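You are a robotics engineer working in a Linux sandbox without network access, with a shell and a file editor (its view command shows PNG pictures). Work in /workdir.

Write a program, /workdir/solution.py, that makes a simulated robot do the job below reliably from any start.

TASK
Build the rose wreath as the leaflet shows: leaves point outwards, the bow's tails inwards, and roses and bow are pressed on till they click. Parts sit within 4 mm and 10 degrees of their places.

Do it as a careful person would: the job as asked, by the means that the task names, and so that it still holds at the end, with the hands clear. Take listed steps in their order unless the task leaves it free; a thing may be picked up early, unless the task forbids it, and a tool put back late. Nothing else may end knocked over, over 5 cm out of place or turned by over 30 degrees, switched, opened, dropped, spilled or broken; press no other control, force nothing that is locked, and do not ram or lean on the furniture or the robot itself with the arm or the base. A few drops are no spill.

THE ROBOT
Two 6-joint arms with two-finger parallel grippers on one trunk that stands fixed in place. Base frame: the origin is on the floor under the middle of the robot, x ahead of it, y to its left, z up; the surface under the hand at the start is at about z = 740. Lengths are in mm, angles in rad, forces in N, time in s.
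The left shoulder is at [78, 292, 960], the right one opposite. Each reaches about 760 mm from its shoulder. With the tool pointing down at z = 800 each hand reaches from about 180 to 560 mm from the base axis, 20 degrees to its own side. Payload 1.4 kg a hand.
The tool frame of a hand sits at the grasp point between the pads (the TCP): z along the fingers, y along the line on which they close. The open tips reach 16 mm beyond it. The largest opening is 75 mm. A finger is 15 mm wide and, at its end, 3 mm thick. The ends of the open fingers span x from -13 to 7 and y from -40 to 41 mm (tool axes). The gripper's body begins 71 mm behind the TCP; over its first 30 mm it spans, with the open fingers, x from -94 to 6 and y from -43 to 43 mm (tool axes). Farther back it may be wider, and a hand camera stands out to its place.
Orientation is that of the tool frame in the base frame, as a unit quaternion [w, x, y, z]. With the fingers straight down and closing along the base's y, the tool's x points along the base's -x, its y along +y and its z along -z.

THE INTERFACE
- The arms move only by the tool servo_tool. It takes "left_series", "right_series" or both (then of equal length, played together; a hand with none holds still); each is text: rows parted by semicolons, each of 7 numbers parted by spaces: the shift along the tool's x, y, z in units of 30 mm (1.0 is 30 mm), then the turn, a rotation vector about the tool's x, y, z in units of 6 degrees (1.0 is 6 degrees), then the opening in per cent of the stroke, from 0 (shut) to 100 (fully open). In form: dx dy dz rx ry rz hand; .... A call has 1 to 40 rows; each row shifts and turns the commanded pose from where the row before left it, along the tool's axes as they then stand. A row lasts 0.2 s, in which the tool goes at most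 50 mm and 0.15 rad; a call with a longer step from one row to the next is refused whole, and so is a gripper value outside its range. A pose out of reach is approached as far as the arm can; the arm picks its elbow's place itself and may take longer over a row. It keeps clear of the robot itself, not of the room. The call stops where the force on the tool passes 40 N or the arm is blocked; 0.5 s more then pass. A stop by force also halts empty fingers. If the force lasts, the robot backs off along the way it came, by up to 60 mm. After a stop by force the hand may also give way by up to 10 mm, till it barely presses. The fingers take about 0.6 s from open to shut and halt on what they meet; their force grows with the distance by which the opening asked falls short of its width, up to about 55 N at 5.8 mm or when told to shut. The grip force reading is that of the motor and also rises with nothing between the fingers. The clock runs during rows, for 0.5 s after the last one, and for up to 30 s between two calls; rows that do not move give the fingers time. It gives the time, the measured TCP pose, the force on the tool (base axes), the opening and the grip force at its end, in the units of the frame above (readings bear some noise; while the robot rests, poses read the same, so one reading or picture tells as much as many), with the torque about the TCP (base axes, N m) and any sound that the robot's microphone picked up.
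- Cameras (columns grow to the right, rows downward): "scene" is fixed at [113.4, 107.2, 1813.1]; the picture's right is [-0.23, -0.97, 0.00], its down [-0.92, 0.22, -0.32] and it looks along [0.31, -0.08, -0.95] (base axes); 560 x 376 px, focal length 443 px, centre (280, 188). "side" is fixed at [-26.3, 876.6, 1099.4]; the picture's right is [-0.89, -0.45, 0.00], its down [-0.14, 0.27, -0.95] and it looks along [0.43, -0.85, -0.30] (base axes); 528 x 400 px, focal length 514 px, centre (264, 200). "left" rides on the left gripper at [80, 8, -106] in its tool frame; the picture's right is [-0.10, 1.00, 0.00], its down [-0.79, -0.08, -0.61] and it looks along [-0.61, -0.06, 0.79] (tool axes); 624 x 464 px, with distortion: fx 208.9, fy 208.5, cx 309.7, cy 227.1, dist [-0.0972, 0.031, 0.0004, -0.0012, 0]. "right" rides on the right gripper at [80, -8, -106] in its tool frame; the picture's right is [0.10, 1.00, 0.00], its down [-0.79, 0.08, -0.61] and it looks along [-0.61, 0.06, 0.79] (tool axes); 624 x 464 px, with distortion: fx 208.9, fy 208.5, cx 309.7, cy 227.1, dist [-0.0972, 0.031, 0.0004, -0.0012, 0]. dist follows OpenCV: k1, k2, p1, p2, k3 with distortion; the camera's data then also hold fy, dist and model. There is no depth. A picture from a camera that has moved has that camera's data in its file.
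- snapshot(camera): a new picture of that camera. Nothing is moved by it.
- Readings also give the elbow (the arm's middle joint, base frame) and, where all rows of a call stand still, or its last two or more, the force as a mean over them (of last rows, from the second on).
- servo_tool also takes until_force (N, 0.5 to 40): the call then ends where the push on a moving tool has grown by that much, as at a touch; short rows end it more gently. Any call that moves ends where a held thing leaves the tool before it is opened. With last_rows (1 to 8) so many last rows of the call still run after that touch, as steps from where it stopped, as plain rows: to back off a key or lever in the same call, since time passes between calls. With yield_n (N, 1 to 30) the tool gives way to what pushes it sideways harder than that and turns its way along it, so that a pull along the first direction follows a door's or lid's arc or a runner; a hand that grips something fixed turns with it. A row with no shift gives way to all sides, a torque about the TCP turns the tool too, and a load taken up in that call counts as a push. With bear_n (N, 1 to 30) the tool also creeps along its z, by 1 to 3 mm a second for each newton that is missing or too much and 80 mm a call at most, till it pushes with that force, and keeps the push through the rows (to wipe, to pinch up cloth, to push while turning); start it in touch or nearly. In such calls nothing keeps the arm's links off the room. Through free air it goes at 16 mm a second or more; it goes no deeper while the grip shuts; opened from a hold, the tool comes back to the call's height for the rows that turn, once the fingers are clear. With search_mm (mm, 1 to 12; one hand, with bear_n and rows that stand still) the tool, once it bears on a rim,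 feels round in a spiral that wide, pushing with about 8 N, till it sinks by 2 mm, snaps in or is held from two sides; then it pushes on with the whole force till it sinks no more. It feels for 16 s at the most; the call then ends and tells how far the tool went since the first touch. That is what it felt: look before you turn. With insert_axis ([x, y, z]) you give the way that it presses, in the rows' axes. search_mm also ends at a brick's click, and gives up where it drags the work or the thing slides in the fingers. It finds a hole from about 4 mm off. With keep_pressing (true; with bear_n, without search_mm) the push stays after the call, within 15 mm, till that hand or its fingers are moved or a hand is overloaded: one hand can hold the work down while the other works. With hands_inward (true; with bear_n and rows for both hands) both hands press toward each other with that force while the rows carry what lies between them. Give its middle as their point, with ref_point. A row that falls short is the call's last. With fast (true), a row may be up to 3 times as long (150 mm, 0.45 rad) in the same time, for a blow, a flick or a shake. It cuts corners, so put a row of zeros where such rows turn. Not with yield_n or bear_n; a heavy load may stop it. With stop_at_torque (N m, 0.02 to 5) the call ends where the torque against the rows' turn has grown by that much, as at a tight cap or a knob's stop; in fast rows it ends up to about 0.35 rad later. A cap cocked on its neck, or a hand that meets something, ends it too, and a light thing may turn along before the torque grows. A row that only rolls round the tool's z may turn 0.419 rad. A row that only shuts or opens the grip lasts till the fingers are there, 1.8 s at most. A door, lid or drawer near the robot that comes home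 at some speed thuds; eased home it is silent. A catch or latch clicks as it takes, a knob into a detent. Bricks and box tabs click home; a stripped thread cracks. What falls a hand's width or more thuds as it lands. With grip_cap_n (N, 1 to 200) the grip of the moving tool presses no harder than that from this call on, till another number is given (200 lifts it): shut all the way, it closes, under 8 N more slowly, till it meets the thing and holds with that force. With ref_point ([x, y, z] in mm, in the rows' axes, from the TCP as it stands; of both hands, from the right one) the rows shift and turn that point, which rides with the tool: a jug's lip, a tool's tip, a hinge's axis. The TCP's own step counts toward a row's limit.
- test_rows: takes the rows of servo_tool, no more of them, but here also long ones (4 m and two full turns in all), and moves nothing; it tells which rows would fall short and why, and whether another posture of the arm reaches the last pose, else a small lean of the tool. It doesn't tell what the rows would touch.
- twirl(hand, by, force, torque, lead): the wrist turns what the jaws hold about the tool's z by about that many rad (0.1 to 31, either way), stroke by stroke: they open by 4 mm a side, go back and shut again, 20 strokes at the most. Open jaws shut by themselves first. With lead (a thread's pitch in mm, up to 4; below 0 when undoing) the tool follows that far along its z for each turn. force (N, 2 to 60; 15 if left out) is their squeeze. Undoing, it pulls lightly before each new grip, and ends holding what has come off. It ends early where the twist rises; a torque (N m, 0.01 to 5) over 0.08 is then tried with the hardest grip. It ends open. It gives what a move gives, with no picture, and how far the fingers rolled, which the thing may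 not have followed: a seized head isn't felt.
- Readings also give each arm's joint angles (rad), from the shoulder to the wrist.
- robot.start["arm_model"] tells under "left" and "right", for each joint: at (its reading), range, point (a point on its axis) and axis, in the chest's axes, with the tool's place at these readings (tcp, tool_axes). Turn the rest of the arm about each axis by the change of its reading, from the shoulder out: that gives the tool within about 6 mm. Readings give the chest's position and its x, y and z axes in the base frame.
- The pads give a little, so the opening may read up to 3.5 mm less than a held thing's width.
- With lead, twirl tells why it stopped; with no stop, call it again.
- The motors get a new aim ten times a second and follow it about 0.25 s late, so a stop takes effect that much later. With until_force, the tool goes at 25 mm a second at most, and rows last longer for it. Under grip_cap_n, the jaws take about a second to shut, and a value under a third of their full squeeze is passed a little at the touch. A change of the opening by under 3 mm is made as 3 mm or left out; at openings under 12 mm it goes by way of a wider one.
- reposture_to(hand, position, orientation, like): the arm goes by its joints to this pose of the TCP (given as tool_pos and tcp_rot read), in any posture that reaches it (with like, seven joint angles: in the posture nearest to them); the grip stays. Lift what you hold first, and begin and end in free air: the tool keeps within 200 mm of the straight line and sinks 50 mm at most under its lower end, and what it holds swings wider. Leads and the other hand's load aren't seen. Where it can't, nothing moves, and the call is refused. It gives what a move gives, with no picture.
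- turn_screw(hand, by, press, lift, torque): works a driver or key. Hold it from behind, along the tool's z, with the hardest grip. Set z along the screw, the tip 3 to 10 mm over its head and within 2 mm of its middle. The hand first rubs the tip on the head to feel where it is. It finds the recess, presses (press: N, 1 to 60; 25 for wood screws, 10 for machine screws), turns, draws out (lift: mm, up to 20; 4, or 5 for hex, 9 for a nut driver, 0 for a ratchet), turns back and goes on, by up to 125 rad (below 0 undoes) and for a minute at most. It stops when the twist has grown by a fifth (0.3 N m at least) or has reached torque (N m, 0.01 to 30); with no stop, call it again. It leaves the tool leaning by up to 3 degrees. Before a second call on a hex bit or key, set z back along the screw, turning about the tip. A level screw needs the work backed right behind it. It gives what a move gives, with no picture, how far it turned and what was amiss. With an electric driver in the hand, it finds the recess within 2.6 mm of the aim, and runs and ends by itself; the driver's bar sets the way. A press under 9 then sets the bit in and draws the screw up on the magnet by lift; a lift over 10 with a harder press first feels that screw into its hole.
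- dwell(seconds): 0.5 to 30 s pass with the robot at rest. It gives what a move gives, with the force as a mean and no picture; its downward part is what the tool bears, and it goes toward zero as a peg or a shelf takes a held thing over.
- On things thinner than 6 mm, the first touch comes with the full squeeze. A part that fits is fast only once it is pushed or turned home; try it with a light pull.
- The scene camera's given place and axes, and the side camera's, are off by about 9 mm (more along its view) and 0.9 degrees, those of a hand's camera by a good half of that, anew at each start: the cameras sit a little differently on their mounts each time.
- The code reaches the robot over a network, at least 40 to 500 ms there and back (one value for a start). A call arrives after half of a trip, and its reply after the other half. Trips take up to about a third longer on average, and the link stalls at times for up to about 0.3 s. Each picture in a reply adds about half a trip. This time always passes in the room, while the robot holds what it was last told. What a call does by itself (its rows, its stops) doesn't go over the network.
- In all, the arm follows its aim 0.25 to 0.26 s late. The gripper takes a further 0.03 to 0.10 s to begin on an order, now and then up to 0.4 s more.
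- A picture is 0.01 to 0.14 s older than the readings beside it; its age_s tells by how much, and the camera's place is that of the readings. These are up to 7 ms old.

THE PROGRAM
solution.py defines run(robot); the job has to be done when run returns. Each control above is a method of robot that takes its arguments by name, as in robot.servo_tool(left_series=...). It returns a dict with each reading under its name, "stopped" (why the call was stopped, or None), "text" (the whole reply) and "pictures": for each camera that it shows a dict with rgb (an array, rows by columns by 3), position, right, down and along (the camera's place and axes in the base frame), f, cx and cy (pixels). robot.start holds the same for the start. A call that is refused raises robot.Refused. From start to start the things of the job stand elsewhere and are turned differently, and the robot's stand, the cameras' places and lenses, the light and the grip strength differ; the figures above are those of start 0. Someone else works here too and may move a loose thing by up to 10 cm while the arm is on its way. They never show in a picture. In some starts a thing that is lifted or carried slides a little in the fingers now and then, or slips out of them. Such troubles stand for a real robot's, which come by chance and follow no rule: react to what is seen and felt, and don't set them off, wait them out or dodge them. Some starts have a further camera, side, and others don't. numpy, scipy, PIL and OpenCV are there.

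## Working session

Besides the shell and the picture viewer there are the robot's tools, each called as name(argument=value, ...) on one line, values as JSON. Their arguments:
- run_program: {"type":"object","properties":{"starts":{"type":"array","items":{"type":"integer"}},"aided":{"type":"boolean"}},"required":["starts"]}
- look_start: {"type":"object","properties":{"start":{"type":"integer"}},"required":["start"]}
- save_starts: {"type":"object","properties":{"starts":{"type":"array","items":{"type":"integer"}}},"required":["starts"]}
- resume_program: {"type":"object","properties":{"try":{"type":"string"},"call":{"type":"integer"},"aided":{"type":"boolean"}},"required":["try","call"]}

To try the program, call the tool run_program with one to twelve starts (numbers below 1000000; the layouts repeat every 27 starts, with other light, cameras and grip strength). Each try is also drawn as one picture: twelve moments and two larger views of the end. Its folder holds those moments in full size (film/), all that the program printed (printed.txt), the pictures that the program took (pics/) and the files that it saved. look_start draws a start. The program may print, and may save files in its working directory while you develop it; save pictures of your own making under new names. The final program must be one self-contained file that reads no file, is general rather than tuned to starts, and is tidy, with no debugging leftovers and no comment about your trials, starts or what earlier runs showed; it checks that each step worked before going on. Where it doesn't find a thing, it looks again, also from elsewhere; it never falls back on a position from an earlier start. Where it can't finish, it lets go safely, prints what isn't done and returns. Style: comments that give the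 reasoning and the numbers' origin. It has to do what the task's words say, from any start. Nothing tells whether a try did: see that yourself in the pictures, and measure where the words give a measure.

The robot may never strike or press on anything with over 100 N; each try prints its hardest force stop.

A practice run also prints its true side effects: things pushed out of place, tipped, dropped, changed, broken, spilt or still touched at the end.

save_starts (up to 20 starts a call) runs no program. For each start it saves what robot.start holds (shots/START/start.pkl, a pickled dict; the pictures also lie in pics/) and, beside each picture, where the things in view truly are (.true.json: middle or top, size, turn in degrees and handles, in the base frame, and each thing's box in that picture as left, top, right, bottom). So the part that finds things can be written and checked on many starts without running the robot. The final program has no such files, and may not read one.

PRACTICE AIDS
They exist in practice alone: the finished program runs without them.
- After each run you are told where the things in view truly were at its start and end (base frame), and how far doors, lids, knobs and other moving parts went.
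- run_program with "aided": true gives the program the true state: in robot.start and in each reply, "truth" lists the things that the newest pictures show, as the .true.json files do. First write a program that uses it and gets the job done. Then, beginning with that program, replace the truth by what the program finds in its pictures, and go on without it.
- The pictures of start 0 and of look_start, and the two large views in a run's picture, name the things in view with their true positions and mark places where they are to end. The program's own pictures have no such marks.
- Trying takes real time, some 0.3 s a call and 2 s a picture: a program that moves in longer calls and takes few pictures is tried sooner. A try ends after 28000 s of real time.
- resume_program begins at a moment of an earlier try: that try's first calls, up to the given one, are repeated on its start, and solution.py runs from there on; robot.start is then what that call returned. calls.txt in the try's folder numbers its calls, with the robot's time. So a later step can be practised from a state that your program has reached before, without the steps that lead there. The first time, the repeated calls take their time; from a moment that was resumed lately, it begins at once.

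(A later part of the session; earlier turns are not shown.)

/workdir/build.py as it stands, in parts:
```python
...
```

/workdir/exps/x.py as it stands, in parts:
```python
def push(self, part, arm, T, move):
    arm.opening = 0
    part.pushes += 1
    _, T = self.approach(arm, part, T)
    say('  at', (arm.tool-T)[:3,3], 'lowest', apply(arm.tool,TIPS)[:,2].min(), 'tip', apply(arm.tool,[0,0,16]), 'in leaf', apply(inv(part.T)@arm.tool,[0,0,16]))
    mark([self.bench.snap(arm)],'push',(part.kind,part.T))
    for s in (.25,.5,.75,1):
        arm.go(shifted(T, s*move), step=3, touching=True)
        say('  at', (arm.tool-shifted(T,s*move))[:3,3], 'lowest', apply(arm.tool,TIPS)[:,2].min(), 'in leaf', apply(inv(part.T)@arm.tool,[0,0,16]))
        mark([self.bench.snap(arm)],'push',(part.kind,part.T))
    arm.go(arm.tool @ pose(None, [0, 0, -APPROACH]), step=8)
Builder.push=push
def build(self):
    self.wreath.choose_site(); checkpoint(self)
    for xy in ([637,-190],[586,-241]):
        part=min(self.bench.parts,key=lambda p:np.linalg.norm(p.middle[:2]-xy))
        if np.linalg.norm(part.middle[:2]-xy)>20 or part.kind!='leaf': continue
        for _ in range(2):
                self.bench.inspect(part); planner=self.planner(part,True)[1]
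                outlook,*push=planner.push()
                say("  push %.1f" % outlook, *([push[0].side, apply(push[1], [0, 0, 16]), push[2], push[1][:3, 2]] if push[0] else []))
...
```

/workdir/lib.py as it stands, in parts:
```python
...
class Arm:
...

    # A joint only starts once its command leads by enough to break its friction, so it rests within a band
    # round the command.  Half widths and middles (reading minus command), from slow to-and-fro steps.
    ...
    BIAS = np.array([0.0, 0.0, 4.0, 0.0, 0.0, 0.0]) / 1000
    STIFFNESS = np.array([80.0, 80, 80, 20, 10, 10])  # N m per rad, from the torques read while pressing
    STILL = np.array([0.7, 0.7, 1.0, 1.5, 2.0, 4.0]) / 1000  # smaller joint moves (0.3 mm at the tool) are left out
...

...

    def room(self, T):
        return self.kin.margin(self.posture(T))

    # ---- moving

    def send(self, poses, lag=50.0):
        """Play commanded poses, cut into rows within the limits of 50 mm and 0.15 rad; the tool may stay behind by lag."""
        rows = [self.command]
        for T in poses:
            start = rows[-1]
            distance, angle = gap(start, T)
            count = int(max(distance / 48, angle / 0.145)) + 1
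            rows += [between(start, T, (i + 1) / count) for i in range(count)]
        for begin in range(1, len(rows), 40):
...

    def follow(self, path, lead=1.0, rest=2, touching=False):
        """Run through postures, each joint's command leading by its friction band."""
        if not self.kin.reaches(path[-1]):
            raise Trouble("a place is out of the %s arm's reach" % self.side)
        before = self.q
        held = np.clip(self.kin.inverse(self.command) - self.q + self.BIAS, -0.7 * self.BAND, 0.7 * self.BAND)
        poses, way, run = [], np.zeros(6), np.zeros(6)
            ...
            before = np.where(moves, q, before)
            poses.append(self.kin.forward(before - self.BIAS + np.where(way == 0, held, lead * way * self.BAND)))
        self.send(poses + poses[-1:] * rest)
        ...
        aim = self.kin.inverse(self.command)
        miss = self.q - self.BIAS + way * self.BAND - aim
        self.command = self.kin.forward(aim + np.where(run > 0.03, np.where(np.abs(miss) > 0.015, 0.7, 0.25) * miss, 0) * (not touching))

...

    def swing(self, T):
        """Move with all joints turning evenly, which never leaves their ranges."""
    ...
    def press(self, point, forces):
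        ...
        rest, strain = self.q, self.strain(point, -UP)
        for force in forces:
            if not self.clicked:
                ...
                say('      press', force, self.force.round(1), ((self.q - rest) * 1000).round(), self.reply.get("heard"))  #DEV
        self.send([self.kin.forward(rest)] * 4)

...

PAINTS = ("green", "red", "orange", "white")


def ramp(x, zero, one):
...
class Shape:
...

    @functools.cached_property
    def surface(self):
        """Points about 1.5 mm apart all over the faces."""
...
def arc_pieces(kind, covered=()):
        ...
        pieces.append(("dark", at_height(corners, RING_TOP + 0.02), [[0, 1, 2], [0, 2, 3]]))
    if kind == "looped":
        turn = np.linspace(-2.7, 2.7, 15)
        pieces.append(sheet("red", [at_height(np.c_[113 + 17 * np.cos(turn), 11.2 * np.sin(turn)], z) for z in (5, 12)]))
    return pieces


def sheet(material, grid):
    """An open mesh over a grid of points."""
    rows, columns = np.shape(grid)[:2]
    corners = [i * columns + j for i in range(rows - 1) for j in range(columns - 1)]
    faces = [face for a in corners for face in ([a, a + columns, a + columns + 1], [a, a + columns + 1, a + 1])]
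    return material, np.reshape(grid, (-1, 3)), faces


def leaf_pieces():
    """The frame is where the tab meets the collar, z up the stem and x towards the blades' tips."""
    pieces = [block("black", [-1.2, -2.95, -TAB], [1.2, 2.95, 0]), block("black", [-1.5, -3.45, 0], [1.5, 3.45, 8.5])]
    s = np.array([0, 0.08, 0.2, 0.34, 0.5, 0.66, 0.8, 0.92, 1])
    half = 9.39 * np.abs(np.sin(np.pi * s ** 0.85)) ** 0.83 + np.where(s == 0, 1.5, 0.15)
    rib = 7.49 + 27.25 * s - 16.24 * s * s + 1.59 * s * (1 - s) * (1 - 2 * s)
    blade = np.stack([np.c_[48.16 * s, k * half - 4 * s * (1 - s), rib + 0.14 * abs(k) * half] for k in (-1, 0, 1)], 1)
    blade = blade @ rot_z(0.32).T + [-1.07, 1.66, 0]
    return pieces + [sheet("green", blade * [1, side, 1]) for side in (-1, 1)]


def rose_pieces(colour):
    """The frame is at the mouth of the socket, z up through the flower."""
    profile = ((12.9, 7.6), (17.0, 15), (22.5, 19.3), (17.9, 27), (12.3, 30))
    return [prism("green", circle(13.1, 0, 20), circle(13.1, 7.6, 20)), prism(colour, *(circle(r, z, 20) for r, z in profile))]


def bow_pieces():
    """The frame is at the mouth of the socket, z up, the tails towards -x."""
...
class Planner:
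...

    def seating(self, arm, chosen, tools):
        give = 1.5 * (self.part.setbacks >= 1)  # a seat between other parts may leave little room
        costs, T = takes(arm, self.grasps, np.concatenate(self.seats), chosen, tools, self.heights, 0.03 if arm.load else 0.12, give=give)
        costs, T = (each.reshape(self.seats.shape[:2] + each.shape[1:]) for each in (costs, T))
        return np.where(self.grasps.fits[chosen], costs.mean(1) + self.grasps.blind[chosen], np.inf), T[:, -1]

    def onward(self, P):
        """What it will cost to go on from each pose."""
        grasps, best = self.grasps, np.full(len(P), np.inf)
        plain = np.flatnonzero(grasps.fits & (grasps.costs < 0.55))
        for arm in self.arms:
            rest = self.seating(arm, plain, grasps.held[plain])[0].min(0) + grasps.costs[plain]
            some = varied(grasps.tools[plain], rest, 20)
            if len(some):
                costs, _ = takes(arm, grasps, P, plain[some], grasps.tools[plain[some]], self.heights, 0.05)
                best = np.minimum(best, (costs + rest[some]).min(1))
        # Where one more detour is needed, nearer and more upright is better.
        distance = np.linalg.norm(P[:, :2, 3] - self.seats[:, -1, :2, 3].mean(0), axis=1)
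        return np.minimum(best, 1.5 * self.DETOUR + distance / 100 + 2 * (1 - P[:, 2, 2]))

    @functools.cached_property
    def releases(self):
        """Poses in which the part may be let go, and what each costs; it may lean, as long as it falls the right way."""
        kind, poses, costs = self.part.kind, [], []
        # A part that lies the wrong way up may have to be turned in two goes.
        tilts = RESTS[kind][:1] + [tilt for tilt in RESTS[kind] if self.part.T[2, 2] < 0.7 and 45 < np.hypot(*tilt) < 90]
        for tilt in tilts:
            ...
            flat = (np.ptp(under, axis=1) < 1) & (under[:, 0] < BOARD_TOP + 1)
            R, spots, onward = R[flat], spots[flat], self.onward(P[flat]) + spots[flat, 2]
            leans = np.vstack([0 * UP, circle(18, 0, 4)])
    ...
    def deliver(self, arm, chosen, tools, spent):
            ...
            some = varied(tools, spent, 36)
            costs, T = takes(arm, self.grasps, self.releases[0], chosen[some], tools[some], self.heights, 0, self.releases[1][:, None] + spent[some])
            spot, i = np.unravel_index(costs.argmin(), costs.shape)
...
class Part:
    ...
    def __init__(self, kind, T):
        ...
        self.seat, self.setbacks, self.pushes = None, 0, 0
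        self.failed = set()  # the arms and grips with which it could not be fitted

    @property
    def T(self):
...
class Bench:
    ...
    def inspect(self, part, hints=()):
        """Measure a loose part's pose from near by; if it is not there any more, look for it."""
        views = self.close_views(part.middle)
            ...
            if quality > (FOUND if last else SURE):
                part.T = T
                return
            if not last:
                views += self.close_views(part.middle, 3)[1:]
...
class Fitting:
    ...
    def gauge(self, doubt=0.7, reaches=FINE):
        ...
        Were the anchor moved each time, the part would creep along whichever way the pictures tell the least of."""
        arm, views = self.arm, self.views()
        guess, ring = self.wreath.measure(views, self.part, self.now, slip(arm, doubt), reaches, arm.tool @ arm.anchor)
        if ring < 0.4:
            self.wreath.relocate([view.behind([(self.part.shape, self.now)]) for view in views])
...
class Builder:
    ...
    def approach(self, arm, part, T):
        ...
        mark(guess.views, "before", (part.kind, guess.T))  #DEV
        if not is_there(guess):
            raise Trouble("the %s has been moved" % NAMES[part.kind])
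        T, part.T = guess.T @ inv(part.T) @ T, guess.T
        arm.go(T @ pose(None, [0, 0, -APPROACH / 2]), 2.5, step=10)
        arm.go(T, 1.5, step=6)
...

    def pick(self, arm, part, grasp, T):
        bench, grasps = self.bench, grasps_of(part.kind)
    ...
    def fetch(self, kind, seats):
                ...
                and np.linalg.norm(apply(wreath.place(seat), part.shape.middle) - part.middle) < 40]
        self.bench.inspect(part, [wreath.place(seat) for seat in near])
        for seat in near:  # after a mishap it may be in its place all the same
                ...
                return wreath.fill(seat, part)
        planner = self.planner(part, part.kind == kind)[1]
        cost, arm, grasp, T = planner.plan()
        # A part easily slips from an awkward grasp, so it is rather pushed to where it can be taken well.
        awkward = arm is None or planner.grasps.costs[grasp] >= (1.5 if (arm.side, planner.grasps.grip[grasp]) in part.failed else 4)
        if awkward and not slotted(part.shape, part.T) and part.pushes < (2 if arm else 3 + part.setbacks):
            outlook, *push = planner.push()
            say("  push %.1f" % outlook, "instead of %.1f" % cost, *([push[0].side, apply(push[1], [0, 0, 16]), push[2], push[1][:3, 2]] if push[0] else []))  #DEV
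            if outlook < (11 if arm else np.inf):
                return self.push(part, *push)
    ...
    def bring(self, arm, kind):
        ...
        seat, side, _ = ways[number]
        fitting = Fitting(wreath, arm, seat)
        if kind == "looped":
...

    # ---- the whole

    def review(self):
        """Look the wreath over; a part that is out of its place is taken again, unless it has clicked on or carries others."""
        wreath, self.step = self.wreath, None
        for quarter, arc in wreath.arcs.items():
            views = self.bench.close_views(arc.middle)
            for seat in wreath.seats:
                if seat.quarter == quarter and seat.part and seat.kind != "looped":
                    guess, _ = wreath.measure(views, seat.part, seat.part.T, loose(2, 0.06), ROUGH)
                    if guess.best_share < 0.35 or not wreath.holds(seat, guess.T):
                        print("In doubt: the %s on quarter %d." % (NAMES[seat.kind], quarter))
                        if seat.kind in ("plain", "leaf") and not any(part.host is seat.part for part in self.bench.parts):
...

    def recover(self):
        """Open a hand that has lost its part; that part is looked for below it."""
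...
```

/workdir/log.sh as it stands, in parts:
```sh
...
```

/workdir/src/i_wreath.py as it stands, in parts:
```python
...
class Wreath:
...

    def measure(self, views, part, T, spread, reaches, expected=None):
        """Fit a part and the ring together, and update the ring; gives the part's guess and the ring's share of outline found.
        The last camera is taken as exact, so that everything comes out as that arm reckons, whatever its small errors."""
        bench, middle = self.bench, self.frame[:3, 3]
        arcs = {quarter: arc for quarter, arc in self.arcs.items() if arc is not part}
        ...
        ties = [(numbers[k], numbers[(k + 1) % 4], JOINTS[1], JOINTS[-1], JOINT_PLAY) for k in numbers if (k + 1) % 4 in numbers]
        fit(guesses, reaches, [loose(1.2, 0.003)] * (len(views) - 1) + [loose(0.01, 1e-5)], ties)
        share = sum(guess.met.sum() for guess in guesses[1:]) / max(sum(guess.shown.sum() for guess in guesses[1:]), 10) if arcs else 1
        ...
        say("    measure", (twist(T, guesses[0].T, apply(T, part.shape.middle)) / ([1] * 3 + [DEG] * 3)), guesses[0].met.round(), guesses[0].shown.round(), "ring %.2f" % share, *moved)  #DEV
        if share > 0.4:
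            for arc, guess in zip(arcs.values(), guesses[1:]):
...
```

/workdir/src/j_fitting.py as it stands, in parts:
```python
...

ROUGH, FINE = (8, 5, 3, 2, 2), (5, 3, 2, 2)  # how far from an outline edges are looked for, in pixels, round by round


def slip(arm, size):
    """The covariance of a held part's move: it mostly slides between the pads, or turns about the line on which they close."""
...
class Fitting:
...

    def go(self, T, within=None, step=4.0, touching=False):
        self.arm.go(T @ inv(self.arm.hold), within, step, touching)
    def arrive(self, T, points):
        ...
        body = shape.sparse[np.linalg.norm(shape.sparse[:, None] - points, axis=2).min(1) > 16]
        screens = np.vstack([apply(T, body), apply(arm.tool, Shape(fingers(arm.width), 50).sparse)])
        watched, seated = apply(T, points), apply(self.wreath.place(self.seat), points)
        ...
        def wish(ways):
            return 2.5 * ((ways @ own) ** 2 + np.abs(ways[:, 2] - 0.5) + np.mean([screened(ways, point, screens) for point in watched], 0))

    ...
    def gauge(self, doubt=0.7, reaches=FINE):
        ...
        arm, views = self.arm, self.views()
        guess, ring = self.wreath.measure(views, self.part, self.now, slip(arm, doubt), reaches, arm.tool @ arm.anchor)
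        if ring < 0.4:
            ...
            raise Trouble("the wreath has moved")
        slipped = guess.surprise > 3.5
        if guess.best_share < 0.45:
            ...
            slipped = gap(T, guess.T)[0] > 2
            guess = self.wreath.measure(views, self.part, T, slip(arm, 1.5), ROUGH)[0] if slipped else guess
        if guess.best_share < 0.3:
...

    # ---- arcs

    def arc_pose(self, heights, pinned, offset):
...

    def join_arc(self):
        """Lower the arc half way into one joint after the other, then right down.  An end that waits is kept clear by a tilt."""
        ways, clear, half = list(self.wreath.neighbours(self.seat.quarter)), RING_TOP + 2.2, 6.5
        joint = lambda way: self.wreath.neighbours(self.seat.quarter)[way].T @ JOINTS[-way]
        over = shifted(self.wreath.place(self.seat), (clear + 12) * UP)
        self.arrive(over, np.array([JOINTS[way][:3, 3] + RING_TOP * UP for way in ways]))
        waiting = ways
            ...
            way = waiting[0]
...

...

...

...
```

```bash
cd /workdir && export OMP_NUM_THREADS=1 && cat ed.py && rm -rf src_old1 && cp -r src src_old3
cat > tmp/e.py <<'E'
from ed import *
swap('b','    # A joint only starts once','    STIFFNESS','''    BIAS = np.array([0.0, 2.0, 3.0, 0.0, 0.0, 0.0]) / 1000  # the middle of each joint's friction band, reading minus command
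''')
sub('b','''    def room(self, T):
        return self.kin.margin(self.posture(T))

    # ---- moving
''','''    def room(self, T):
        return self.kin.margin(self.posture(T))

    # ---- moving

    def band(self, q):
        """A joint only starts once its command leads by enough to break its friction, so it rests within a band round the command.

        These are the half widths, from steps to and fro; they grow with the weight that the shoulder and the wrist bear."""
        angles = (q - self.kin.at) * self.kin.signs
        upper, pitch, side = np.abs(np.sin([angles[1], angles[1:4].sum(), angles[4]]))
        return np.array([7, 16 + 14 * upper, 15, 11 + 9.5 * pitch, 11 + 8 * side, 10.5]) / 1000
''')
sub('b','''        before = self.q
        held = np.clip(self.kin.inverse(self.command) - self.q + self.BIAS, -0.7 * self.BAND, 0.7 * self.BAND)''','''        before, band = self.q, self.band(path[-1])
        held = np.clip(self.kin.inverse(self.command) - self.q + self.BIAS, -0.6 * band, 0.6 * band)''')
sub('b','lead * way * self.BAND)))','lead * way * band)))')
sub('b','''self.BIAS + way * self.BAND - aim''','''self.BIAS + way * band - aim''')
swap('b','    def go(self, T, within=None','    def swing(','''    def go(self, T, within=None, step=40.0, touching=False, done=None):
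        """Move along a straight line; with a tolerance, stop a little short and then settle."""
        if within is None or not self.near(T, 4):
            path = self.posture(line(self.tool, T, step))
            self.follow(path - self.errors[6:12] * np.sign(path[-1] - self.q), 1.0 if within is None else 0.85, touching=touching)
        if within is not None:
            self.settle(T, within, done or (lambda: self.near(T, within)))

    def near(self, T, within):
        distance, angle = gap(self.tool, T)
        return max(distance, 70 * angle) < within

    def settle(self, T, within, done):
        """Nudge each joint's command till the tool is near enough; a joint that must turn back first crosses its band."""
        goal, moved, band = self.posture(T), np.ones(6, bool), self.band(self.q)
        for _ in range(10):
            if done() or not self.kin.reaches(goal):
                break
            miss = goal - self.q - self.errors[6:12] * self.slack
            if _ > 5: say("      settle", (miss * 1000).round(), ((self.kin.inverse(self.command) - self.q + self.BIAS) * 1000).round(), self.force)  #DEV
            lead = self.kin.inverse(self.command) - self.q + self.BIAS
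            way, before = np.sign(miss), self.q
            pushed = np.maximum(way * lead + np.abs(miss) * 0.8 + np.where(moved, 0, 0.12 * band), 0.6 * band + 0.6 * np.abs(miss))
            wanted = np.abs(miss) > self.STILL * within * 1.2
            lead = np.where(wanted, way * np.minimum(pushed, 1.7 * band + np.abs(miss)), np.clip(lead, -0.6 * band, 0.6 * band))
            aim = self.kin.forward(self.q - self.BIAS + lead)
            self.send([between(self.command, aim, 0.7)] + [aim] * 3)
            moved = ~wanted | (way * (self.q - before) > 0.3 * np.abs(miss))

    def swoop(self, point):
        """How a point in the hand moves for a turn of the shoulder that takes it down."""
        _, joints, axes = self.kin.chain(self.q)
        return np.cross(axes[1], point - joints[1])

    def sink(self, point, depth):
        """Lower a point in the hand by the shoulder alone, till it is so much deeper or is held up.

        The way is slanted, but true to 0.3 mm; if all joints take part, their friction bends it by 1 to 3 mm."""
        rest, band, lever = self.q, self.band(self.q)[1], -self.swoop(point)[2]
        own, sunk, lead = apply(inv(self.tool), point), 0.0, 0.8 * band
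        while sunk < depth - 0.7 and lead < 1.7 * band + depth / lever:
            step, before = min(depth - sunk, 4.0), sunk
            lead += step / lever
            aim = self.kin.forward(rest - self.BIAS + lead * np.eye(6)[1])
            self.send([between(self.command, aim, 0.7)] + [aim] * 3)
            sunk = (point - apply(self.tool, own))[2]
            say("      sink %.1f lead %.0f" % (sunk, lead * 1000), self.force)  #DEV
            if before > 1.2 and sunk - before < 0.25 * step:
                break

''')
swap('b','        for force in forces:','        self.send([self.kin.forward(rest)] * 4)','''        with contextlib.suppress(Trouble):  # so far from its command, the arm may be stopped as blocked
            for force in forces:
                if not self.clicked:
                    self.send([self.kin.forward(rest + force * strain)] * 5, np.inf)
                    say('      press', force, self.force.round(1), ((self.q - rest) * 1000).round(), self.reply.get("heard"))  #DEV
''')

# ---- fitting
sub('j','''        screens = np.vstack([apply(T, body), apply(arm.tool, Shape(fingers(arm.width), 50).sparse)])''','''        screens = np.vstack([apply(T, body), apply(arm.tool, hand_shape(round(arm.width)).sparse)])''')
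sub('j','''np.abs(ways[:, 2] - 0.5) + np.mean([screened''','''np.abs(ways[:, 2] - 0.5) + 2 * np.mean([screened''')
swap('j','        guess, ring = self.wreath.measure(views','        slipped = guess.surprise','''        guess = self.wreath.measure(views, self.part, self.now, slip(arm, doubt), reaches, arm.tool @ arm.anchor)
''')
sub('j','slip(arm, 1.5), ROUGH)[0] if slipped','slip(arm, 1.5), ROUGH) if slipped')
sub('j','''    # ---- arcs
''','''    def lower(self, target, point, above, below):
        """Sink a point of the part through its place in a pose, from some mm above to some mm below; target gives that pose."""
        arm = self.arm

        def miss():
            """Sideways from the way down, and in height."""
            way, offset = arm.swoop(apply(self.now, point)), apply(self.now, point) - apply(target(), point)
            return np.linalg.norm(offset - way * offset[2] / way[2]), offset[2]

        def start(height):
            way = arm.swoop(apply(target(), point))
            return shifted(target(), way * height / way[2]) @ inv(arm.hold)

        self.go(shifted(self.now, max(above - miss()[1], 0) * UP), step=2) if miss()[1] < above - 2 else None
        arm.go(start(above + 1), 1.2, 4)
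        self.gauge()
        arm.go(start(above), 0.6, 4, done=lambda: miss()[0] < 0.45 and -0.8 < miss()[1] - above < 2 and arm.near(start(above), 2))
        say("   over %.1f %.1f" % miss())  #DEV
        arm.sink(apply(self.now, point), miss()[1] + below)

    # ---- arcs
''')
sub('j','''        self.go(shifted(self.now, max(above - miss()[1], 0) * UP), step=2) if miss()[1] < above - 2 else None
''','')
swap('j','    def join_arc(self):','    # ---- leaves','''    def join_arc(self):
        """Lower the arc half way into one joint after the other, then right down.  An end that waits is kept clear by a tilt."""
        ways = waiting = list(self.wreath.neighbours(self.seat.quarter))
        joint = lambda way: self.wreath.neighbours(self.seat.quarter)[way].T @ JOINTS[-way]
        height = lambda way: (self.now @ JOINTS[way] - joint(way))[2, 3] - RING_TOP
        self.arrive(shifted(self.wreath.place(self.seat), 28 * UP), np.array([JOINTS[way][:3, 3] + RING_TOP * UP for way in ways]))
        for offset in offsets(5 + 4 * len(ways), 0.6):
            way = waiting[0]
            offset = offset - 0.5 * way * joint(way)[:3, 1]  # the dovetail is chamfered, but the arcs' ends are not
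            heights = {way: RING_TOP - 0.5, -way: RING_TOP + (8 if -way in waiting else -8 if -way in ways else -0.5)}
            self.lower(lambda: self.arc_pose(heights, way, offset), JOINTS[way][:3, 3], 2.7, 5.3)
            self.gauge(1.0, ROUGH)
            say("   arc down", way, offset[:2], *[(inv(joint(w)) @ self.now @ JOINTS[w])[:3, 3] for w in ways], self.arm.force)  #DEV
            if -3.3 < height(way) < -1.6:  # on top of its neighbour it stays higher than this
                self.arm.sink((self.now @ JOINTS[way])[:3, 3], 4)
                self.gauge(1.0, ROUGH)
                say("   arc more", *[(inv(joint(w)) @ self.now @ JOINTS[w])[:3, 3] for w in ways], self.arm.force)  #DEV
            waiting = [each for each in ways if height(each) > -3.3]
            if not waiting:
                return self.go(self.arc_pose({-1: -1, 1: -1}, way, 0), step=2, touching=True)
        raise Trouble("the arc does not go into its joint")

''')
swap('j','        for x, y, _ in offsets(10, 0.8) + [1.9','        raise Trouble("the leaf does not','''        for aim in offsets(10, 0.8) + [1.5, 2.1, -0.5]:
            self.lower(lambda: at(*aim), corner, 3, 3)
            x, y, z = where()
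            say("   leaf over", aim[:2], where())  #DEV
            for force in (0.45, 0.8, 1.2):
                if -2.6 < z < 0.2 + 2 * (force < 0.5) and -1 < x < 3.8:
                    x, y, z = push([-0.45, -force, -1.8], at(x - 0.5, y - 1.5, z - 1.5))
            if z < -1.5:
                x, y, z = push([-0.2, -0.2, -2], *(at(x - 0.25 * k, y - 0.25 * k, z - 0.7 * k, 1 - k / 3) for k in (1, 2, 3)))
            for force in (1, 1.5, 2, 2.5):
                if -9 < z < -3:
                    x, y, z = push([0, 0, -force], at(x, y, -TAB - 1, 0), onset=0.5)
            if z < -7:
                return
            self.go(shifted(self.now, (5 - z) * UP))
''')
swap('j','        self.arm.clicked, drift = ','            if 4.5 < height() < 6','''        self.arm.clicked = False
        for offset in offsets(10, 0.8):
            self.lower(lambda: at(offset + 6.5 * UP), np.zeros(3), 3.5, 4.5)
            say("   peg down", offset[:2], (self.now - at(0))[:3, 3], self.arm.force)  #DEV
''')

# ---- wreath
swap('i','    def measure(self, views','        bench, middle = self.bench','''    def fit_ring(self, views, part, T, spread, reaches, expected):
        """Fit a part and the arcs together; gives the part's guess, the arcs' poses and the share of their outline that is found.

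        The last camera is taken as exact, so that everything comes out as that arm reckons, whatever its small errors."""
''')
sub('i','[loose(1.2, 0.003)] * (len(views) - 1)','[loose(2, 0.004)] * (len(views) - 1)')
swap('i','        if share > 0.4:','@@@END@@@','') if 0 else None
s=open('src/i_wreath.py').read()
s=s[:s.index('        if share > 0.4:')]+'''        mark(guesses[0].views, "measure", (part.kind, guesses[0].T), *[(arc.kind, guess.T) for arc, guess in zip(arcs.values(), guesses[1:])])  #DEV
        return guesses[0], {arc: guess.T for arc, guess in zip(arcs.values(), guesses[1:])}, share

    def shift(self, poses, move=np.eye(4)):
        for arc, T in poses.items():
            arc.T = move @ T

    def measure(self, views, part, T, spread, reaches, expected=None):
        """Measure a part against the ring, and bring the ring up to date, also where it has slid as a whole."""
        best, known = self.fit_ring(views, part, T, spread, reaches, expected), {arc: arc.T for arc in self.arcs.values()}
        if best[2] < 0.5:
            for move in self.slides([view.behind([(part.shape, T)]) for view in views]):
                self.shift(known, move)
                best = max(best, self.fit_ring(views, part, T, spread, ROUGH, expected), key=lambda fitted: fitted[2])
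            self.shift(known)
        if best[2] < 0.4:
            raise Trouble("the wreath is not seen")
        self.shift(best[1])
        return best[0]

    def slides(self, views):
        """Moves that the wreath may have made, going by its colours; these tell little of its turn."""
        middle, rng = self.frame[:3, 3], np.random.default_rng()
        best, spread = np.zeros((1, 3)), np.array([50, 50, 0.2])
        for blur in (8, 5, 3, 1.5, 0):
            trials = best[rng.integers(len(best), size=1500)] + rng.normal(size=(1500, 3)) * spread
            R = Rotation.from_rotvec(np.outer(trials[:, 2], UP)).as_matrix()
            moves = stack(R, middle - R @ middle + trials * [1, 1, 0])
            scores = sum(cover(seat.part.shape, views, middle, blur)(moves @ seat.part.T) for seat in self.seats if seat.part)
            best, spread = trials[np.argsort(0.2 * np.abs(trials[:, 2]) - scores)[:10]], spread / 2.5
        return [nudge(np.eye(4), np.r_[best[0, :2], 0, 0, 0, best[0, 2] + turn * DEG], middle) for turn in (0, -5, 5, -10, 10)]

    def confirm(self, seat, part, views):
        """Whether some pictures show a part in a seat; the first fit may only serve to find the ring."""
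        for _ in range(2):
            guess = self.measure(views, part, self.place(seat), loose(2, 0.06), ROUGH)
            if guess.best_share > 0.35 and self.holds(seat, guess.T):
                part.T = flattened(guess.T) if part.kind in ARCS else guess.T
                return True
        return False
'''
open('src/i_wreath.py','w').write(s)
sub('j','''ROUGH, FINE = (8, 5, 3, 2, 2), (5, 3, 2, 2)  # how far from an outline edges are looked for, in pixels, round by round


''','')
sub('c','''PAINTS = ("green", "red", "orange", "white")
''','''PAINTS = ("green", "red", "orange", "white")
ROUGH, FINE = (8, 5, 3, 2, 2), (5, 3, 2, 2)  # how far from an outline edges are looked for, in pixels, round by round
''')
E
python3 -c "import sys; sys.path.insert(0,'.'); exec(open('tmp/e.py').read())"; grep -n "BAND" src/*; head -12 src/j_fitting.py
```

```text
def sub(f,a,b):
    import glob
    f=glob.glob('/workdir/src/%s_*.py'%f)[0] if '/' not in f else f
    s=open(f).read(); assert s.count(a)==1,(f,s.count(a),a); open(f,'w').write(s.replace(a,b))
def swap(f,start,end,new):
    import glob
    f=glob.glob('/workdir/src/%s_*.py'%f)[0]
    s=open(f).read(); assert s.count(start)==1,(f,start); a=s.index(start); b=s.index(end,a+1) if end else len(s); open(f,'w').write(s[:a]+new+s[b:])
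# ---------------------------------------------------------------- fitting one part

def slip(arm, size):
    """The covariance of a held part's move: it mostly slides between the pads, or turns about the line on which they close."""
    M = freedoms(arm.tool @ pose(None, [0, 0, 8]), apply(arm.tool @ arm.hold, arm.load.shape.middle))
    return M @ loose([size, size / 2, size], np.array([0.03, 0.06, 0.03]) * size) @ M.T


def held_pose(arm, views):
    """The held part's guess; if it is not where it was in the fingers, other poses are tried."""
    shape, expected, best = arm.load.shape, arm.tool @ arm.anchor, None
    for attempt, move in enumerate(np.random.default_rng().multivariate_normal(np.zeros(6), slip(arm, 4.5), 30)):
```

```bash
cd /workdir && export OMP_NUM_THREADS=1 && cat > tmp/e.py <<'E'
from ed import *
sub('j','''        arm, views = self.arm, self.views()
        guess = self.wreath.measure(views, self.part, self.now, slip(arm, doubt), reaches, arm.tool @ arm.anchor)
''','''        arm, views, place = self.arm, self.views(), self.wreath.place(self.seat)
        guess = self.wreath.measure(views, self.part, self.now, slip(arm, doubt), reaches, arm.tool @ arm.anchor)
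        if gap(place, self.wreath.place(self.seat))[0] > 20:
            raise Trouble("the wreath has been moved")
''')
sub('h','''        self.failed = set()  # the arms and grips with which it could not be fitted
''','''        self.failed = set()  # the arms and grips with which it could not be fitted
        self.missed = False  # whether the last picture on the way to it failed to show it
''')
sub('h','''                part.T = T
                return
''','''                part.T = T
                return views
''')
sub('h','''"""Measure a loose part's pose from near by; if it is not there any more, look for it."""''','''"""Measure a loose part's pose from near by, and give the pictures; if it is not there any more, look for it."""''')
sub('k','''        if not is_there(guess):
            raise Trouble("the %s has been moved" % NAMES[part.kind])
        T, part.T = guess.T @ inv(part.T) @ T, guess.T
''','''        # If it has been found again after a miss, this picture is at fault: a leaf may show edge on, or shine.
        seen, was_missed = is_there(guess), part.missed
        part.missed = not seen and not was_missed
        if part.missed:
            raise Trouble("the %s may have been moved" % NAMES[part.kind])
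        if seen:
            T, part.T = guess.T @ inv(part.T) @ T, guess.T
''')
swap('k','    def push(self, part, arm, T, move):','    def pick(','''    def push(self, part, arm, T, move):
        """Shove a part with shut fingers.  The joints' friction takes a stroke off its line by up to 5 mm, while a blade's tip
        lies right on the table; so the stroke is first begun in the air, and then aimed against the error that shows there."""
        arm.opening = 0
        part.pushes += 1
        over = T @ pose(None, [0, 0, -APPROACH])
        self.bench.travel(arm, shifted(over, -12 * unit(move)))
        arm.go(over, step=3, touching=True)
        error = (arm.tool - over)[:3, 3]
        _, T = self.approach(arm, part, T)
        for _ in range(3):
            goal = shifted(T, move * (_ + 1) / 3)
            arm.go(shifted(goal, -error), step=3, touching=True)
            error = error + 0.7 * (arm.tool - goal)[:3, 3] * UP
            say("    stroke", error, (arm.tool - goal)[:3, 3])  #DEV
            mark([self.bench.snap(arm)], "push", (part.kind, part.T))  #DEV
        part.T = shifted(part.T, move - 15 * unit(move))
        arm.go(arm.tool @ pose(None, [0, 0, -APPROACH]), step=8)

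''')
swap('k','        self.bench.inspect(part, [wreath.place(seat) for seat in near])','        planner = self.planner(part, part.kind == kind)[1]','''        views = self.bench.inspect(part, [wreath.place(seat) for seat in near])
        for seat in near:  # after a mishap it may be in its place all the same
            with contextlib.suppress(Trouble):
                if wreath.confirm(seat, part, views):
                    return wreath.fill(seat, part)
''')
sub('k','''        awkward = arm is None or planner.grasps.costs[grasp] >= (1.5 if (arm.side, planner.grasps.grip[grasp]) in part.failed else 4)
        if awkward and not slotted(part.shape, part.T) and part.pushes < (2 if arm else 3 + part.setbacks):''','''        hopeless = arm is None or planner.grasps.costs[grasp] >= 1.5 and (arm.side, planner.grasps.grip[grasp]) in part.failed
        if (hopeless or planner.grasps.costs[grasp] >= 4) and not slotted(part.shape, part.T) and part.pushes < 2 + hopeless * (1 + part.setbacks):''')
sub('k','if outlook < (11 if arm else np.inf):','if outlook < (np.inf if hopeless else 11):')
swap('k','''        fitting = Fitting(wreath, arm, seat)''','    # ---- the whole','''        if kind == "looped":
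            wreath.site = T @ arm.hold
            self.put_down(arm, T)
            self.bench.inspect(part)
            if not wreath.holds(seat, part.T):
                raise Trouble("the looped arc does not lie flat in its place")
            return wreath.fill(seat, part)
        fitting = Fitting(wreath, arm, seat)
        part.failed.add((arm.side, grasps_of(kind).grip[arm.grasp]))  # only matters if it has to be taken again
        if kind == "plain":
            fitting.join_arc()
        elif kind == "leaf":
            fitting.plant_leaf(side)
        else:
            fitting.press_on(T @ arm.hold)
        part.T = fitting.now
        wreath.fill(seat, part)
        self.release(arm)
        self.check(seat, fitting.views())

    def check(self, seat, views):
        """Make sure of a seat.  A part that is not seen in it from any side is taken again, unless it has clicked on or carries others."""
        wreath, part = self.wreath, seat.part
        if wreath.confirm(seat, part, views) or any(wreath.confirm(seat, part, self.bench.close_views(part.middle, count)) for count in (2, 3)):
            return
        if seat.kind in ("plain", "leaf") and not any(each.host is part for each in self.bench.parts):
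            self.part = part
            wreath.empty(seat)
            raise Trouble("the %s does not sit in its place" % NAMES[seat.kind])
        print("In doubt: the %s on quarter %d." % (NAMES[seat.kind], seat.quarter))

''')
swap('k','    def review(self):','    def recover(self):','''    def review(self):
        """Look the whole wreath over, since fitting one part may have disturbed another."""
        self.step = None
        for quarter, arc in self.wreath.arcs.items():
            views = self.bench.close_views(arc.middle)
            for seat in self.wreath.seats:
                if seat.quarter == quarter and seat.part and seat.kind != "looped":
                    self.check(seat, views)

''')
# planner
swap('g','    def seating(self','    @functools.cached_property\n    def releases','''    def seating(self, arm, chosen, tools):
        """For each seat and grasp, the cost of fitting the part so, and the tool's pose."""
        give = 1.5 * (self.part.setbacks >= 1)  # a seat between other parts may leave little room
        costs, T = takes(arm, self.grasps, np.concatenate(self.seats), chosen, tools, self.heights, 0.03 if arm.load else 0.12, give=give)
        costs += 4 * np.maximum(0.3 - arm.room(T), 0)  # this is the finest work
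        costs, T = (each.reshape(self.seats.shape[:2] + each.shape[1:]) for each in (costs, T))
        return np.where(self.grasps.fits[chosen], costs.mean(1) + self.grasps.blind[chosen], np.inf), T[:, -1]

    def onward(self, P, spots):
        """What it will cost to go on from each pose, perhaps by way of others among them; spots are the costs of lying there."""
        grasps, taking, ends = self.grasps, [], []
        plain = np.flatnonzero(grasps.fits & (grasps.costs < 0.55) & (grasps.tools[:, 2, 2] < 0.1))
        for arm in self.arms:
            rest = self.seating(arm, plain, grasps.held[plain])[0].min(0)
            some = varied(grasps.tools[plain], np.minimum(rest, 9) + grasps.costs[plain], 36)
            taking.append(takes(arm, grasps, P, plain[some], grasps.tools[plain[some]], self.heights, 0.05)[0] + grasps.costs[plain[some]])
            ends.append(rest[some])
        taking, ends = np.hstack(taking), np.concatenate(ends)
        for _ in range(3):
            costs = (taking + ends).min(1)
            ends = np.minimum(ends, self.DETOUR + (taking + (costs + spots)[:, None]).min(0, initial=np.inf))
        # Where no plain grasp leads on, nearer and more upright is better.
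        distance = np.linalg.norm(P[:, :2, 3] - self.seats[:, -1, :2, 3].mean(0), axis=1)
        return np.where(np.isfinite(costs), costs, 3 * self.DETOUR + distance / 100 + 2 * (1 - P[:, 2, 2])) + spots

''')
sub('g','self.onward(P[flat]) + spots[flat, 2]','self.onward(P[flat], spots[flat, 2])')
sub('g','tools[some], self.heights, 0, self.releases[1]','tools[some], self.heights, -0.03 if arm.load else 0.03, self.releases[1]')
E
python3 -c "import sys; sys.path.insert(0,'.'); exec(open('tmp/e.py').read())"; : > exps/x.py; python3 build.py exps/dev.py exps/x.py; cat why.py | head -30; cat dev.py | grep -n "def " 
```

```text
from check import *
def why(b,p):
    g=grasps_of(p.kind); H=b.bench.heights(p); out=[]
    for arm in b.bench.arms:
        T=(p.T@g.turns[:,None]@g.tools).reshape(-1,4,4).astype(np.float32); n=np.tile(np.arange(len(g.tools)),len(g.turns))
        e=np.isfinite(effort(arm,T,g.widths[n],-0.04)); T,n=T[e],n[e]
        if not len(n): continue
        o=g.opening(n); ok=np.isfinite(o); T,n,o=T[ok],n[ok],o[ok]
        h=np.isfinite(hindrance(T,o,g.widths[n],H,0)); h2=np.isfinite(hindrance(T,o,g.widths[n],H,1.1))
        for k in np.unique(g.grip[n]):
            m=g.grip[n]==k; out.append('%s g%d %d/%d/%d %s'%(arm.side[0],k,m.sum(),(h&m).sum(),(h2&m).sum(),'%.1f'%g.costs[n[h2&m]].min() if (h2&m).any() else ''))
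    return '; '.join(out)
def mapof(b,p,r=110,W=330):
    H=b.bench.heights(); xy=p.middle[:2]-(np.indices((W,W)).transpose(1,2,0)-W/2)*2*r/W
    return cv2.applyColorMap(np.clip((H.under(xy)-740)*6,0,255).astype(np.uint8),cv2.COLORMAP_TURBO)
if __name__=='__main__':
    ims=[]
    for a in sys.argv[1:]:
        run,x,y=a.split(','); b=remapped(run); p=min(b.bench.parts,key=lambda p:np.linalg.norm(p.middle[:2]-[int(x),int(y)]))
        print(a,why(b,p)); ims.append(mapof(b,p))
    montage(ims,'tmp/a.png',4)
6:def load(run):
8:def bgr(rgb): return np.ascontiguousarray(rgb[...,::-1])
9:def KD(p): return np.array([[p['f'],0,p['cx']],[0,p.get('fy',p['f']),p['cy']],[0,0,1]]),np.array(p.get('dist',[0]*5),float)
10:def camT(p):
12:def proj(p,X,T=None):
15:def zoom(p,X,size,W=400,T=None,ret=False):
27:def box_dir(p,box,T=None):
31:def gamma(im,g=0.6): return (255*(im/255.)**g).astype(np.uint8)
34:    def persistent_load(s,p): return None if p=='robot' else SHAPES[p[1:]] if p[0]=='S' else getattr(lib,p[1:])
35:def state(run,n): return Un(gzip.open(f'/workdir/runs/{run}/state{n}.pkl')).load()
```

```bash
cd /workdir && export OMP_NUM_THREADS=1 && cat > tmp/e.py <<'E'
from ed import *
sub('b','''    def follow(self, path, lead=1.0, rest=2, touching=False):
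        """Run through postures, each joint's command leading by its friction band."""''','''    def follow(self, path, lead=1.0, rest=2, touching=False, trim=0.0):
        """Run through postures, each joint's command leading by its friction band, and by a trim if one is given."""''')
sub('b','lead * way * band)))','lead * way * band + trim)))')
sub('b','''    def swoop(self, point):''','''    def stroke(self, A, B, trim):
        """Move slowly from one pose to another; gives the trim that would have ended it exactly there."""
        path = self.posture(line(A, B, 3))
        self.follow(path, touching=True, trim=trim)
        return trim + path[-1] - self.q

    def swoop(self, point):''')
swap('k','        over = T @ pose(None, [0, 0, -APPROACH])','        part.T = shifted(part.T, move - 15','''        over = T @ pose(None, [0, 0, -APPROACH])
        self.bench.travel(arm, shifted(over, -14 * unit(move)))
        trim = arm.stroke(arm.tool, over, 0)
        _, T = self.approach(arm, part, T)
        for done in range(3):
            say("    stroke", trim * 1000, (arm.tool - T)[:3, 3] - move * done / 3)  #DEV
            trim = 0.3 * trim + 0.7 * arm.stroke(shifted(T, move * done / 3), shifted(T, move * (done + 1) / 3), trim)
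            mark([self.bench.snap(arm)], "push", (part.kind, part.T))  #DEV
''')
E
python3 -c "import sys; sys.path.insert(0,'.'); exec(open('tmp/e.py').read())"; python3 build.py exps/dev.py exps/x.py
cat > t_.py <<'E'
from why import *
import time
def show(run,n,xy):
    b=state(run,n) if n else last_state(run); p=min([p for p in b.bench.parts if not p.seat],key=lambda p:np.linalg.norm(p.middle[:2]-xy))
    for a in b.bench.arms: a.load=None
    b.obstacle=None
    ways,pl=b.planner(p,True); t=time.time(); cost,arm,g,T=pl.plan(); G=pl.grasps; more=''
    if arm:
        c,_,U,seat=pl.deliver(arm,np.array([g]),G.held[[g]],np.zeros(1)); P=U@inv(G.held[g].astype(float)); more='%s g%d/%.1f lean %.0f -> %s %s yaw %.0f tilt %.0f'%(arm.side,G.grip[g],G.costs[g],180-tilt_of(T)/DEG,seat,P[:3,3].round(),heading_of(P)/DEG,tilt_of(P)/DEG)
    print(run,n,p.kind,p.middle.round(),'T%.0f yaw %.0f'%(tilt_of(p.T)/DEG,heading_of(p.T)/DEG),'seats',sorted({w[0].quarter for w in ways}),'spots',len(pl.spots),'%.1f (%.1fs)'%(cost,time.time()-t),more or why(b,p))
    return b,p,pl
if __name__=='__main__':
    for a in (('051_start7',1021,[556,-234]),('051_start7',1049,[556,-234]),('051_start7',1164,[378,-49]),('051_start7',1280,[688,-129]),('051_start5',0,[577,-96]),('051_start4',0,[735,-133])): show(*a)
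E
python3 t_.py; ./log.sh 051_start4 "FETCH|push|plan|SETBACK|BRING" 150 | awk '$1>=600' | head -60
```

```text
051_start7 1021 leaf [ 557. -234.  757.] T34 yaw -59 seats [0, 1, 3] spots 14 16.1 (1.0s) right g0/0.1 lean 4 -> None [ 544. -219.  764.] yaw -60 tilt 34
051_start7 1049 leaf [ 557. -235.  759.] T34 yaw -59 seats [0, 1, 3] spots 14 17.0 (0.6s) right g0/0.1 lean 11 -> None [ 544. -219.  764.] yaw -60 tilt 34
051_start7 1164 leaf [378. -49. 742.] T34 yaw 5 seats [0, 1, 3] spots 14 15.3 (1.2s) left g0/0.2 lean 4 -> None [518. 283. 764.] yaw 90 tilt 34
051_start7 1280 leaf [ 689. -130.  746.] T34 yaw -150 seats [0, 3] spots 14 16.6 (0.5s) right g0/0.6 lean 49 -> None [695. -69. 750.] yaw 180 tilt 34
051_start5 0 leaf [ 586. -100.  755.] T167 yaw 62 seats [1] spots 14 inf (0.3s) l g1 10/0/0 ; l g2 133/0/0 ; l g4 1/0/0 ; r g0 109/0/0 ; r g1 448/0/0 ; r g2 765/0/2 6.6
051_start4 0 leaf [648. -99. 749.] T61 yaw 30 seats [0, 1] spots 14 18.8 (0.6s) right g4/2.0 lean 45 -> None [ 646. -100.  750.] yaw 60 tilt 61
 650 FETCH leaf [ 570.6 -312.7 758.2] tilt 3
 655 plan 11.5 right grip 0 cost 0.1 lean 28 room 0.46 at [ 571. -308.6 759.1]
 672 BRING 12.0 seat None [ 535.2 -148.7 757.7] lean 4 room 0.25
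 684 FETCH leaf [ 538. -154.6 741.2] tilt 34
 689 plan 1.2 right grip 0 cost 0.6 lean 41 room 0.27 at [ 537.1 -153.8 741.1]
 711 BRING 0.1 seat (2, -1) [367. 44. 781.9] lean 8 room 0.34
 746 FETCH leaf [ 733.4 -131.7 741.7] tilt 35
 751 push 17.6 instead of 19.8 right [ 747.8 -160. 745.4] [-48.8 35. 0. ] [ 0.6 0.6 -0.6]
 751 plan 19.8 right grip 3 cost 5.8 lean 57 room 0.29 at [ 733.7 -125.8 741.1]
 768 SETBACK the leaf was not gripped well
 768 FETCH leaf [ 732.9 -126.8 740.7] tilt 34
 773 push 18.1 instead of 21.2 right [ 749.8 -169.9 745.4] [-1.7 65. 0. ] [ 0.6 0.5 -0.6]
 773 plan 21.2 right grip 3 cost 5.8 lean 59 room 0.28 at [ 739.2 -131.9 740.9]
 795 SETBACK the leaf was not gripped well
 795 FETCH leaf [443.1 275.6 755.9] tilt 34
 801 plan 0.8 left grip 0 cost 0.2 lean 3 room 0.43 at [442.2 277.5 754.6]
 811 BRING 0.6 seat (0, -1) [575. 91.7 778.6] lean 30 room 0.18
 839 FETCH leaf [ 597. -125.8 741.4] tilt 33
 844 plan 15.6 right grip 0 cost 2.6 lean 9 room 0.11 at [ 596.3 -121.5 739.4]
 859 BRING 11.7 seat None [ 570.5 -156.1 765.6] lean 10 room 0.26
 872 FETCH leaf [ 576.9 -141.2 750.1] tilt 38
 876 plan 12.0 right grip 0 cost 0.2 lean 18 room 0.09 at [ 577.1 -138.5 741.3]
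 898 BRING 11.7 seat None [ 575.4 -155.2 759. ] lean 19 room 0.14
 911 FETCH leaf [ 572.2 -142.4 741. ] tilt 34
 916 plan 11.5 right grip 0 cost 0.2 lean 25 room 0.14 at [ 573. -142.4 741.1]
 934 BRING 10.7 seat None [ 568.5 -155.4 762. ] lean 28 room 0.32
 942 FETCH leaf [ 577.9 -143.5 745.2] tilt 34
 947 plan 11.1 right grip 0 cost 0.2 lean 26 room 0.27 at [ 578.4 -143.8 742.1]
 961 BRING 10.7 seat None [ 569.2 -154.5 762.3] lean 28 room 0.32
 969 FETCH leaf [ 578. -142.4 746.4] tilt 34
 974 plan 11.1 right grip 0 cost 0.2 lean 26 room 0.27 at [ 578.2 -142.7 741.6]
 985 BRING 10.7 seat None [ 568.8 -155. 761.1] lean 28 room 0.32
 993 FETCH leaf [ 575.1 -140.6 744.6] tilt 34
 998 plan 11.1 right grip 0 cost 0.2 lean 25 room 0.29 at [ 575.9 -140.5 741.3]
1016 BRING 10.7 seat None [ 569. -154.6 761.5] lean 28 room 0.31
1024 FETCH leaf [ 575.4 -139.7 743.5] tilt 34
1029 plan 11.1 right grip 0 cost 0.2 lean 26 room 0.29 at [ 575.9 -140.6 741.2]
1045 BRING 10.7 seat None [ 568.8 -154.9 760.4] lean 28 room 0.32
1053 FETCH leaf [ 575.4 -141.1 745.6] tilt 34
1058 plan 11.1 right grip 0 cost 0.2 lean 26 room 0.28 at [ 575.8 -141.3 742. ]
1081 BRING 10.7 seat None [ 568.5 -155.3 762.2] lean 29 room 0.34
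1089 FETCH leaf [ 740.3 -132.1 741.2] tilt 33
1094 push 17.6 instead of inf right [ 758.9 -162.1 746.1] [-39.1 51.9 0. ] [ 0.8 0.2 -0.5]
1097 SETBACK the leaf has been moved
1097 FETCH leaf [ 738.9 -132.2 741.1] tilt 34
1102 push 17.4 instead of inf right [ 762.7 -158. 746.1] [-56.7 19.5 0. ] [ 0.8 0.2 -0.5]
1105 SETBACK the leaf has been moved
1105 FETCH leaf [ 739.3 -132.8 740.7] tilt 33
1110 push 17.8 instead of inf right [ 762.4 -158.8 746.1] [-32.7 12.5 0. ] [ 0.8 0.2 -0.5]
1113 SETBACK the leaf has been moved
1113 FETCH leaf [ 739.2 -133.2 740.7] tilt 33
1118 push 17.6 instead of inf right [ 761.9 -157.8 746.1] [-59.3 26.6 0. ] [ 0.8 0.2 -0.5]
1121 SETBACK the leaf has been moved
1121 FETCH leaf [ 575.4 -140.4 745. ] tilt 34
1126 plan 11.1 right grip 0 cost 0.2 lean 26 room 0.27 at [ 575.9 -139.8 742.2]
1138 BRING 10.7 seat None [ 568.8 -155.1 761.3] lean 28 room 0.32
1146 FETCH leaf [ 575.8 -141.4 747.8] tilt 34
1151 plan 11.1 right grip 0 cost 0.2 lean 26 room 0.28 at [ 575.9 -141.6 742.1]
1166 BRING 10.7 seat None [ 568.8 -155.2 760.7] lean 27 room 0.31
1174 FETCH leaf [ 578.9 -144.9 746.1] tilt 34
```

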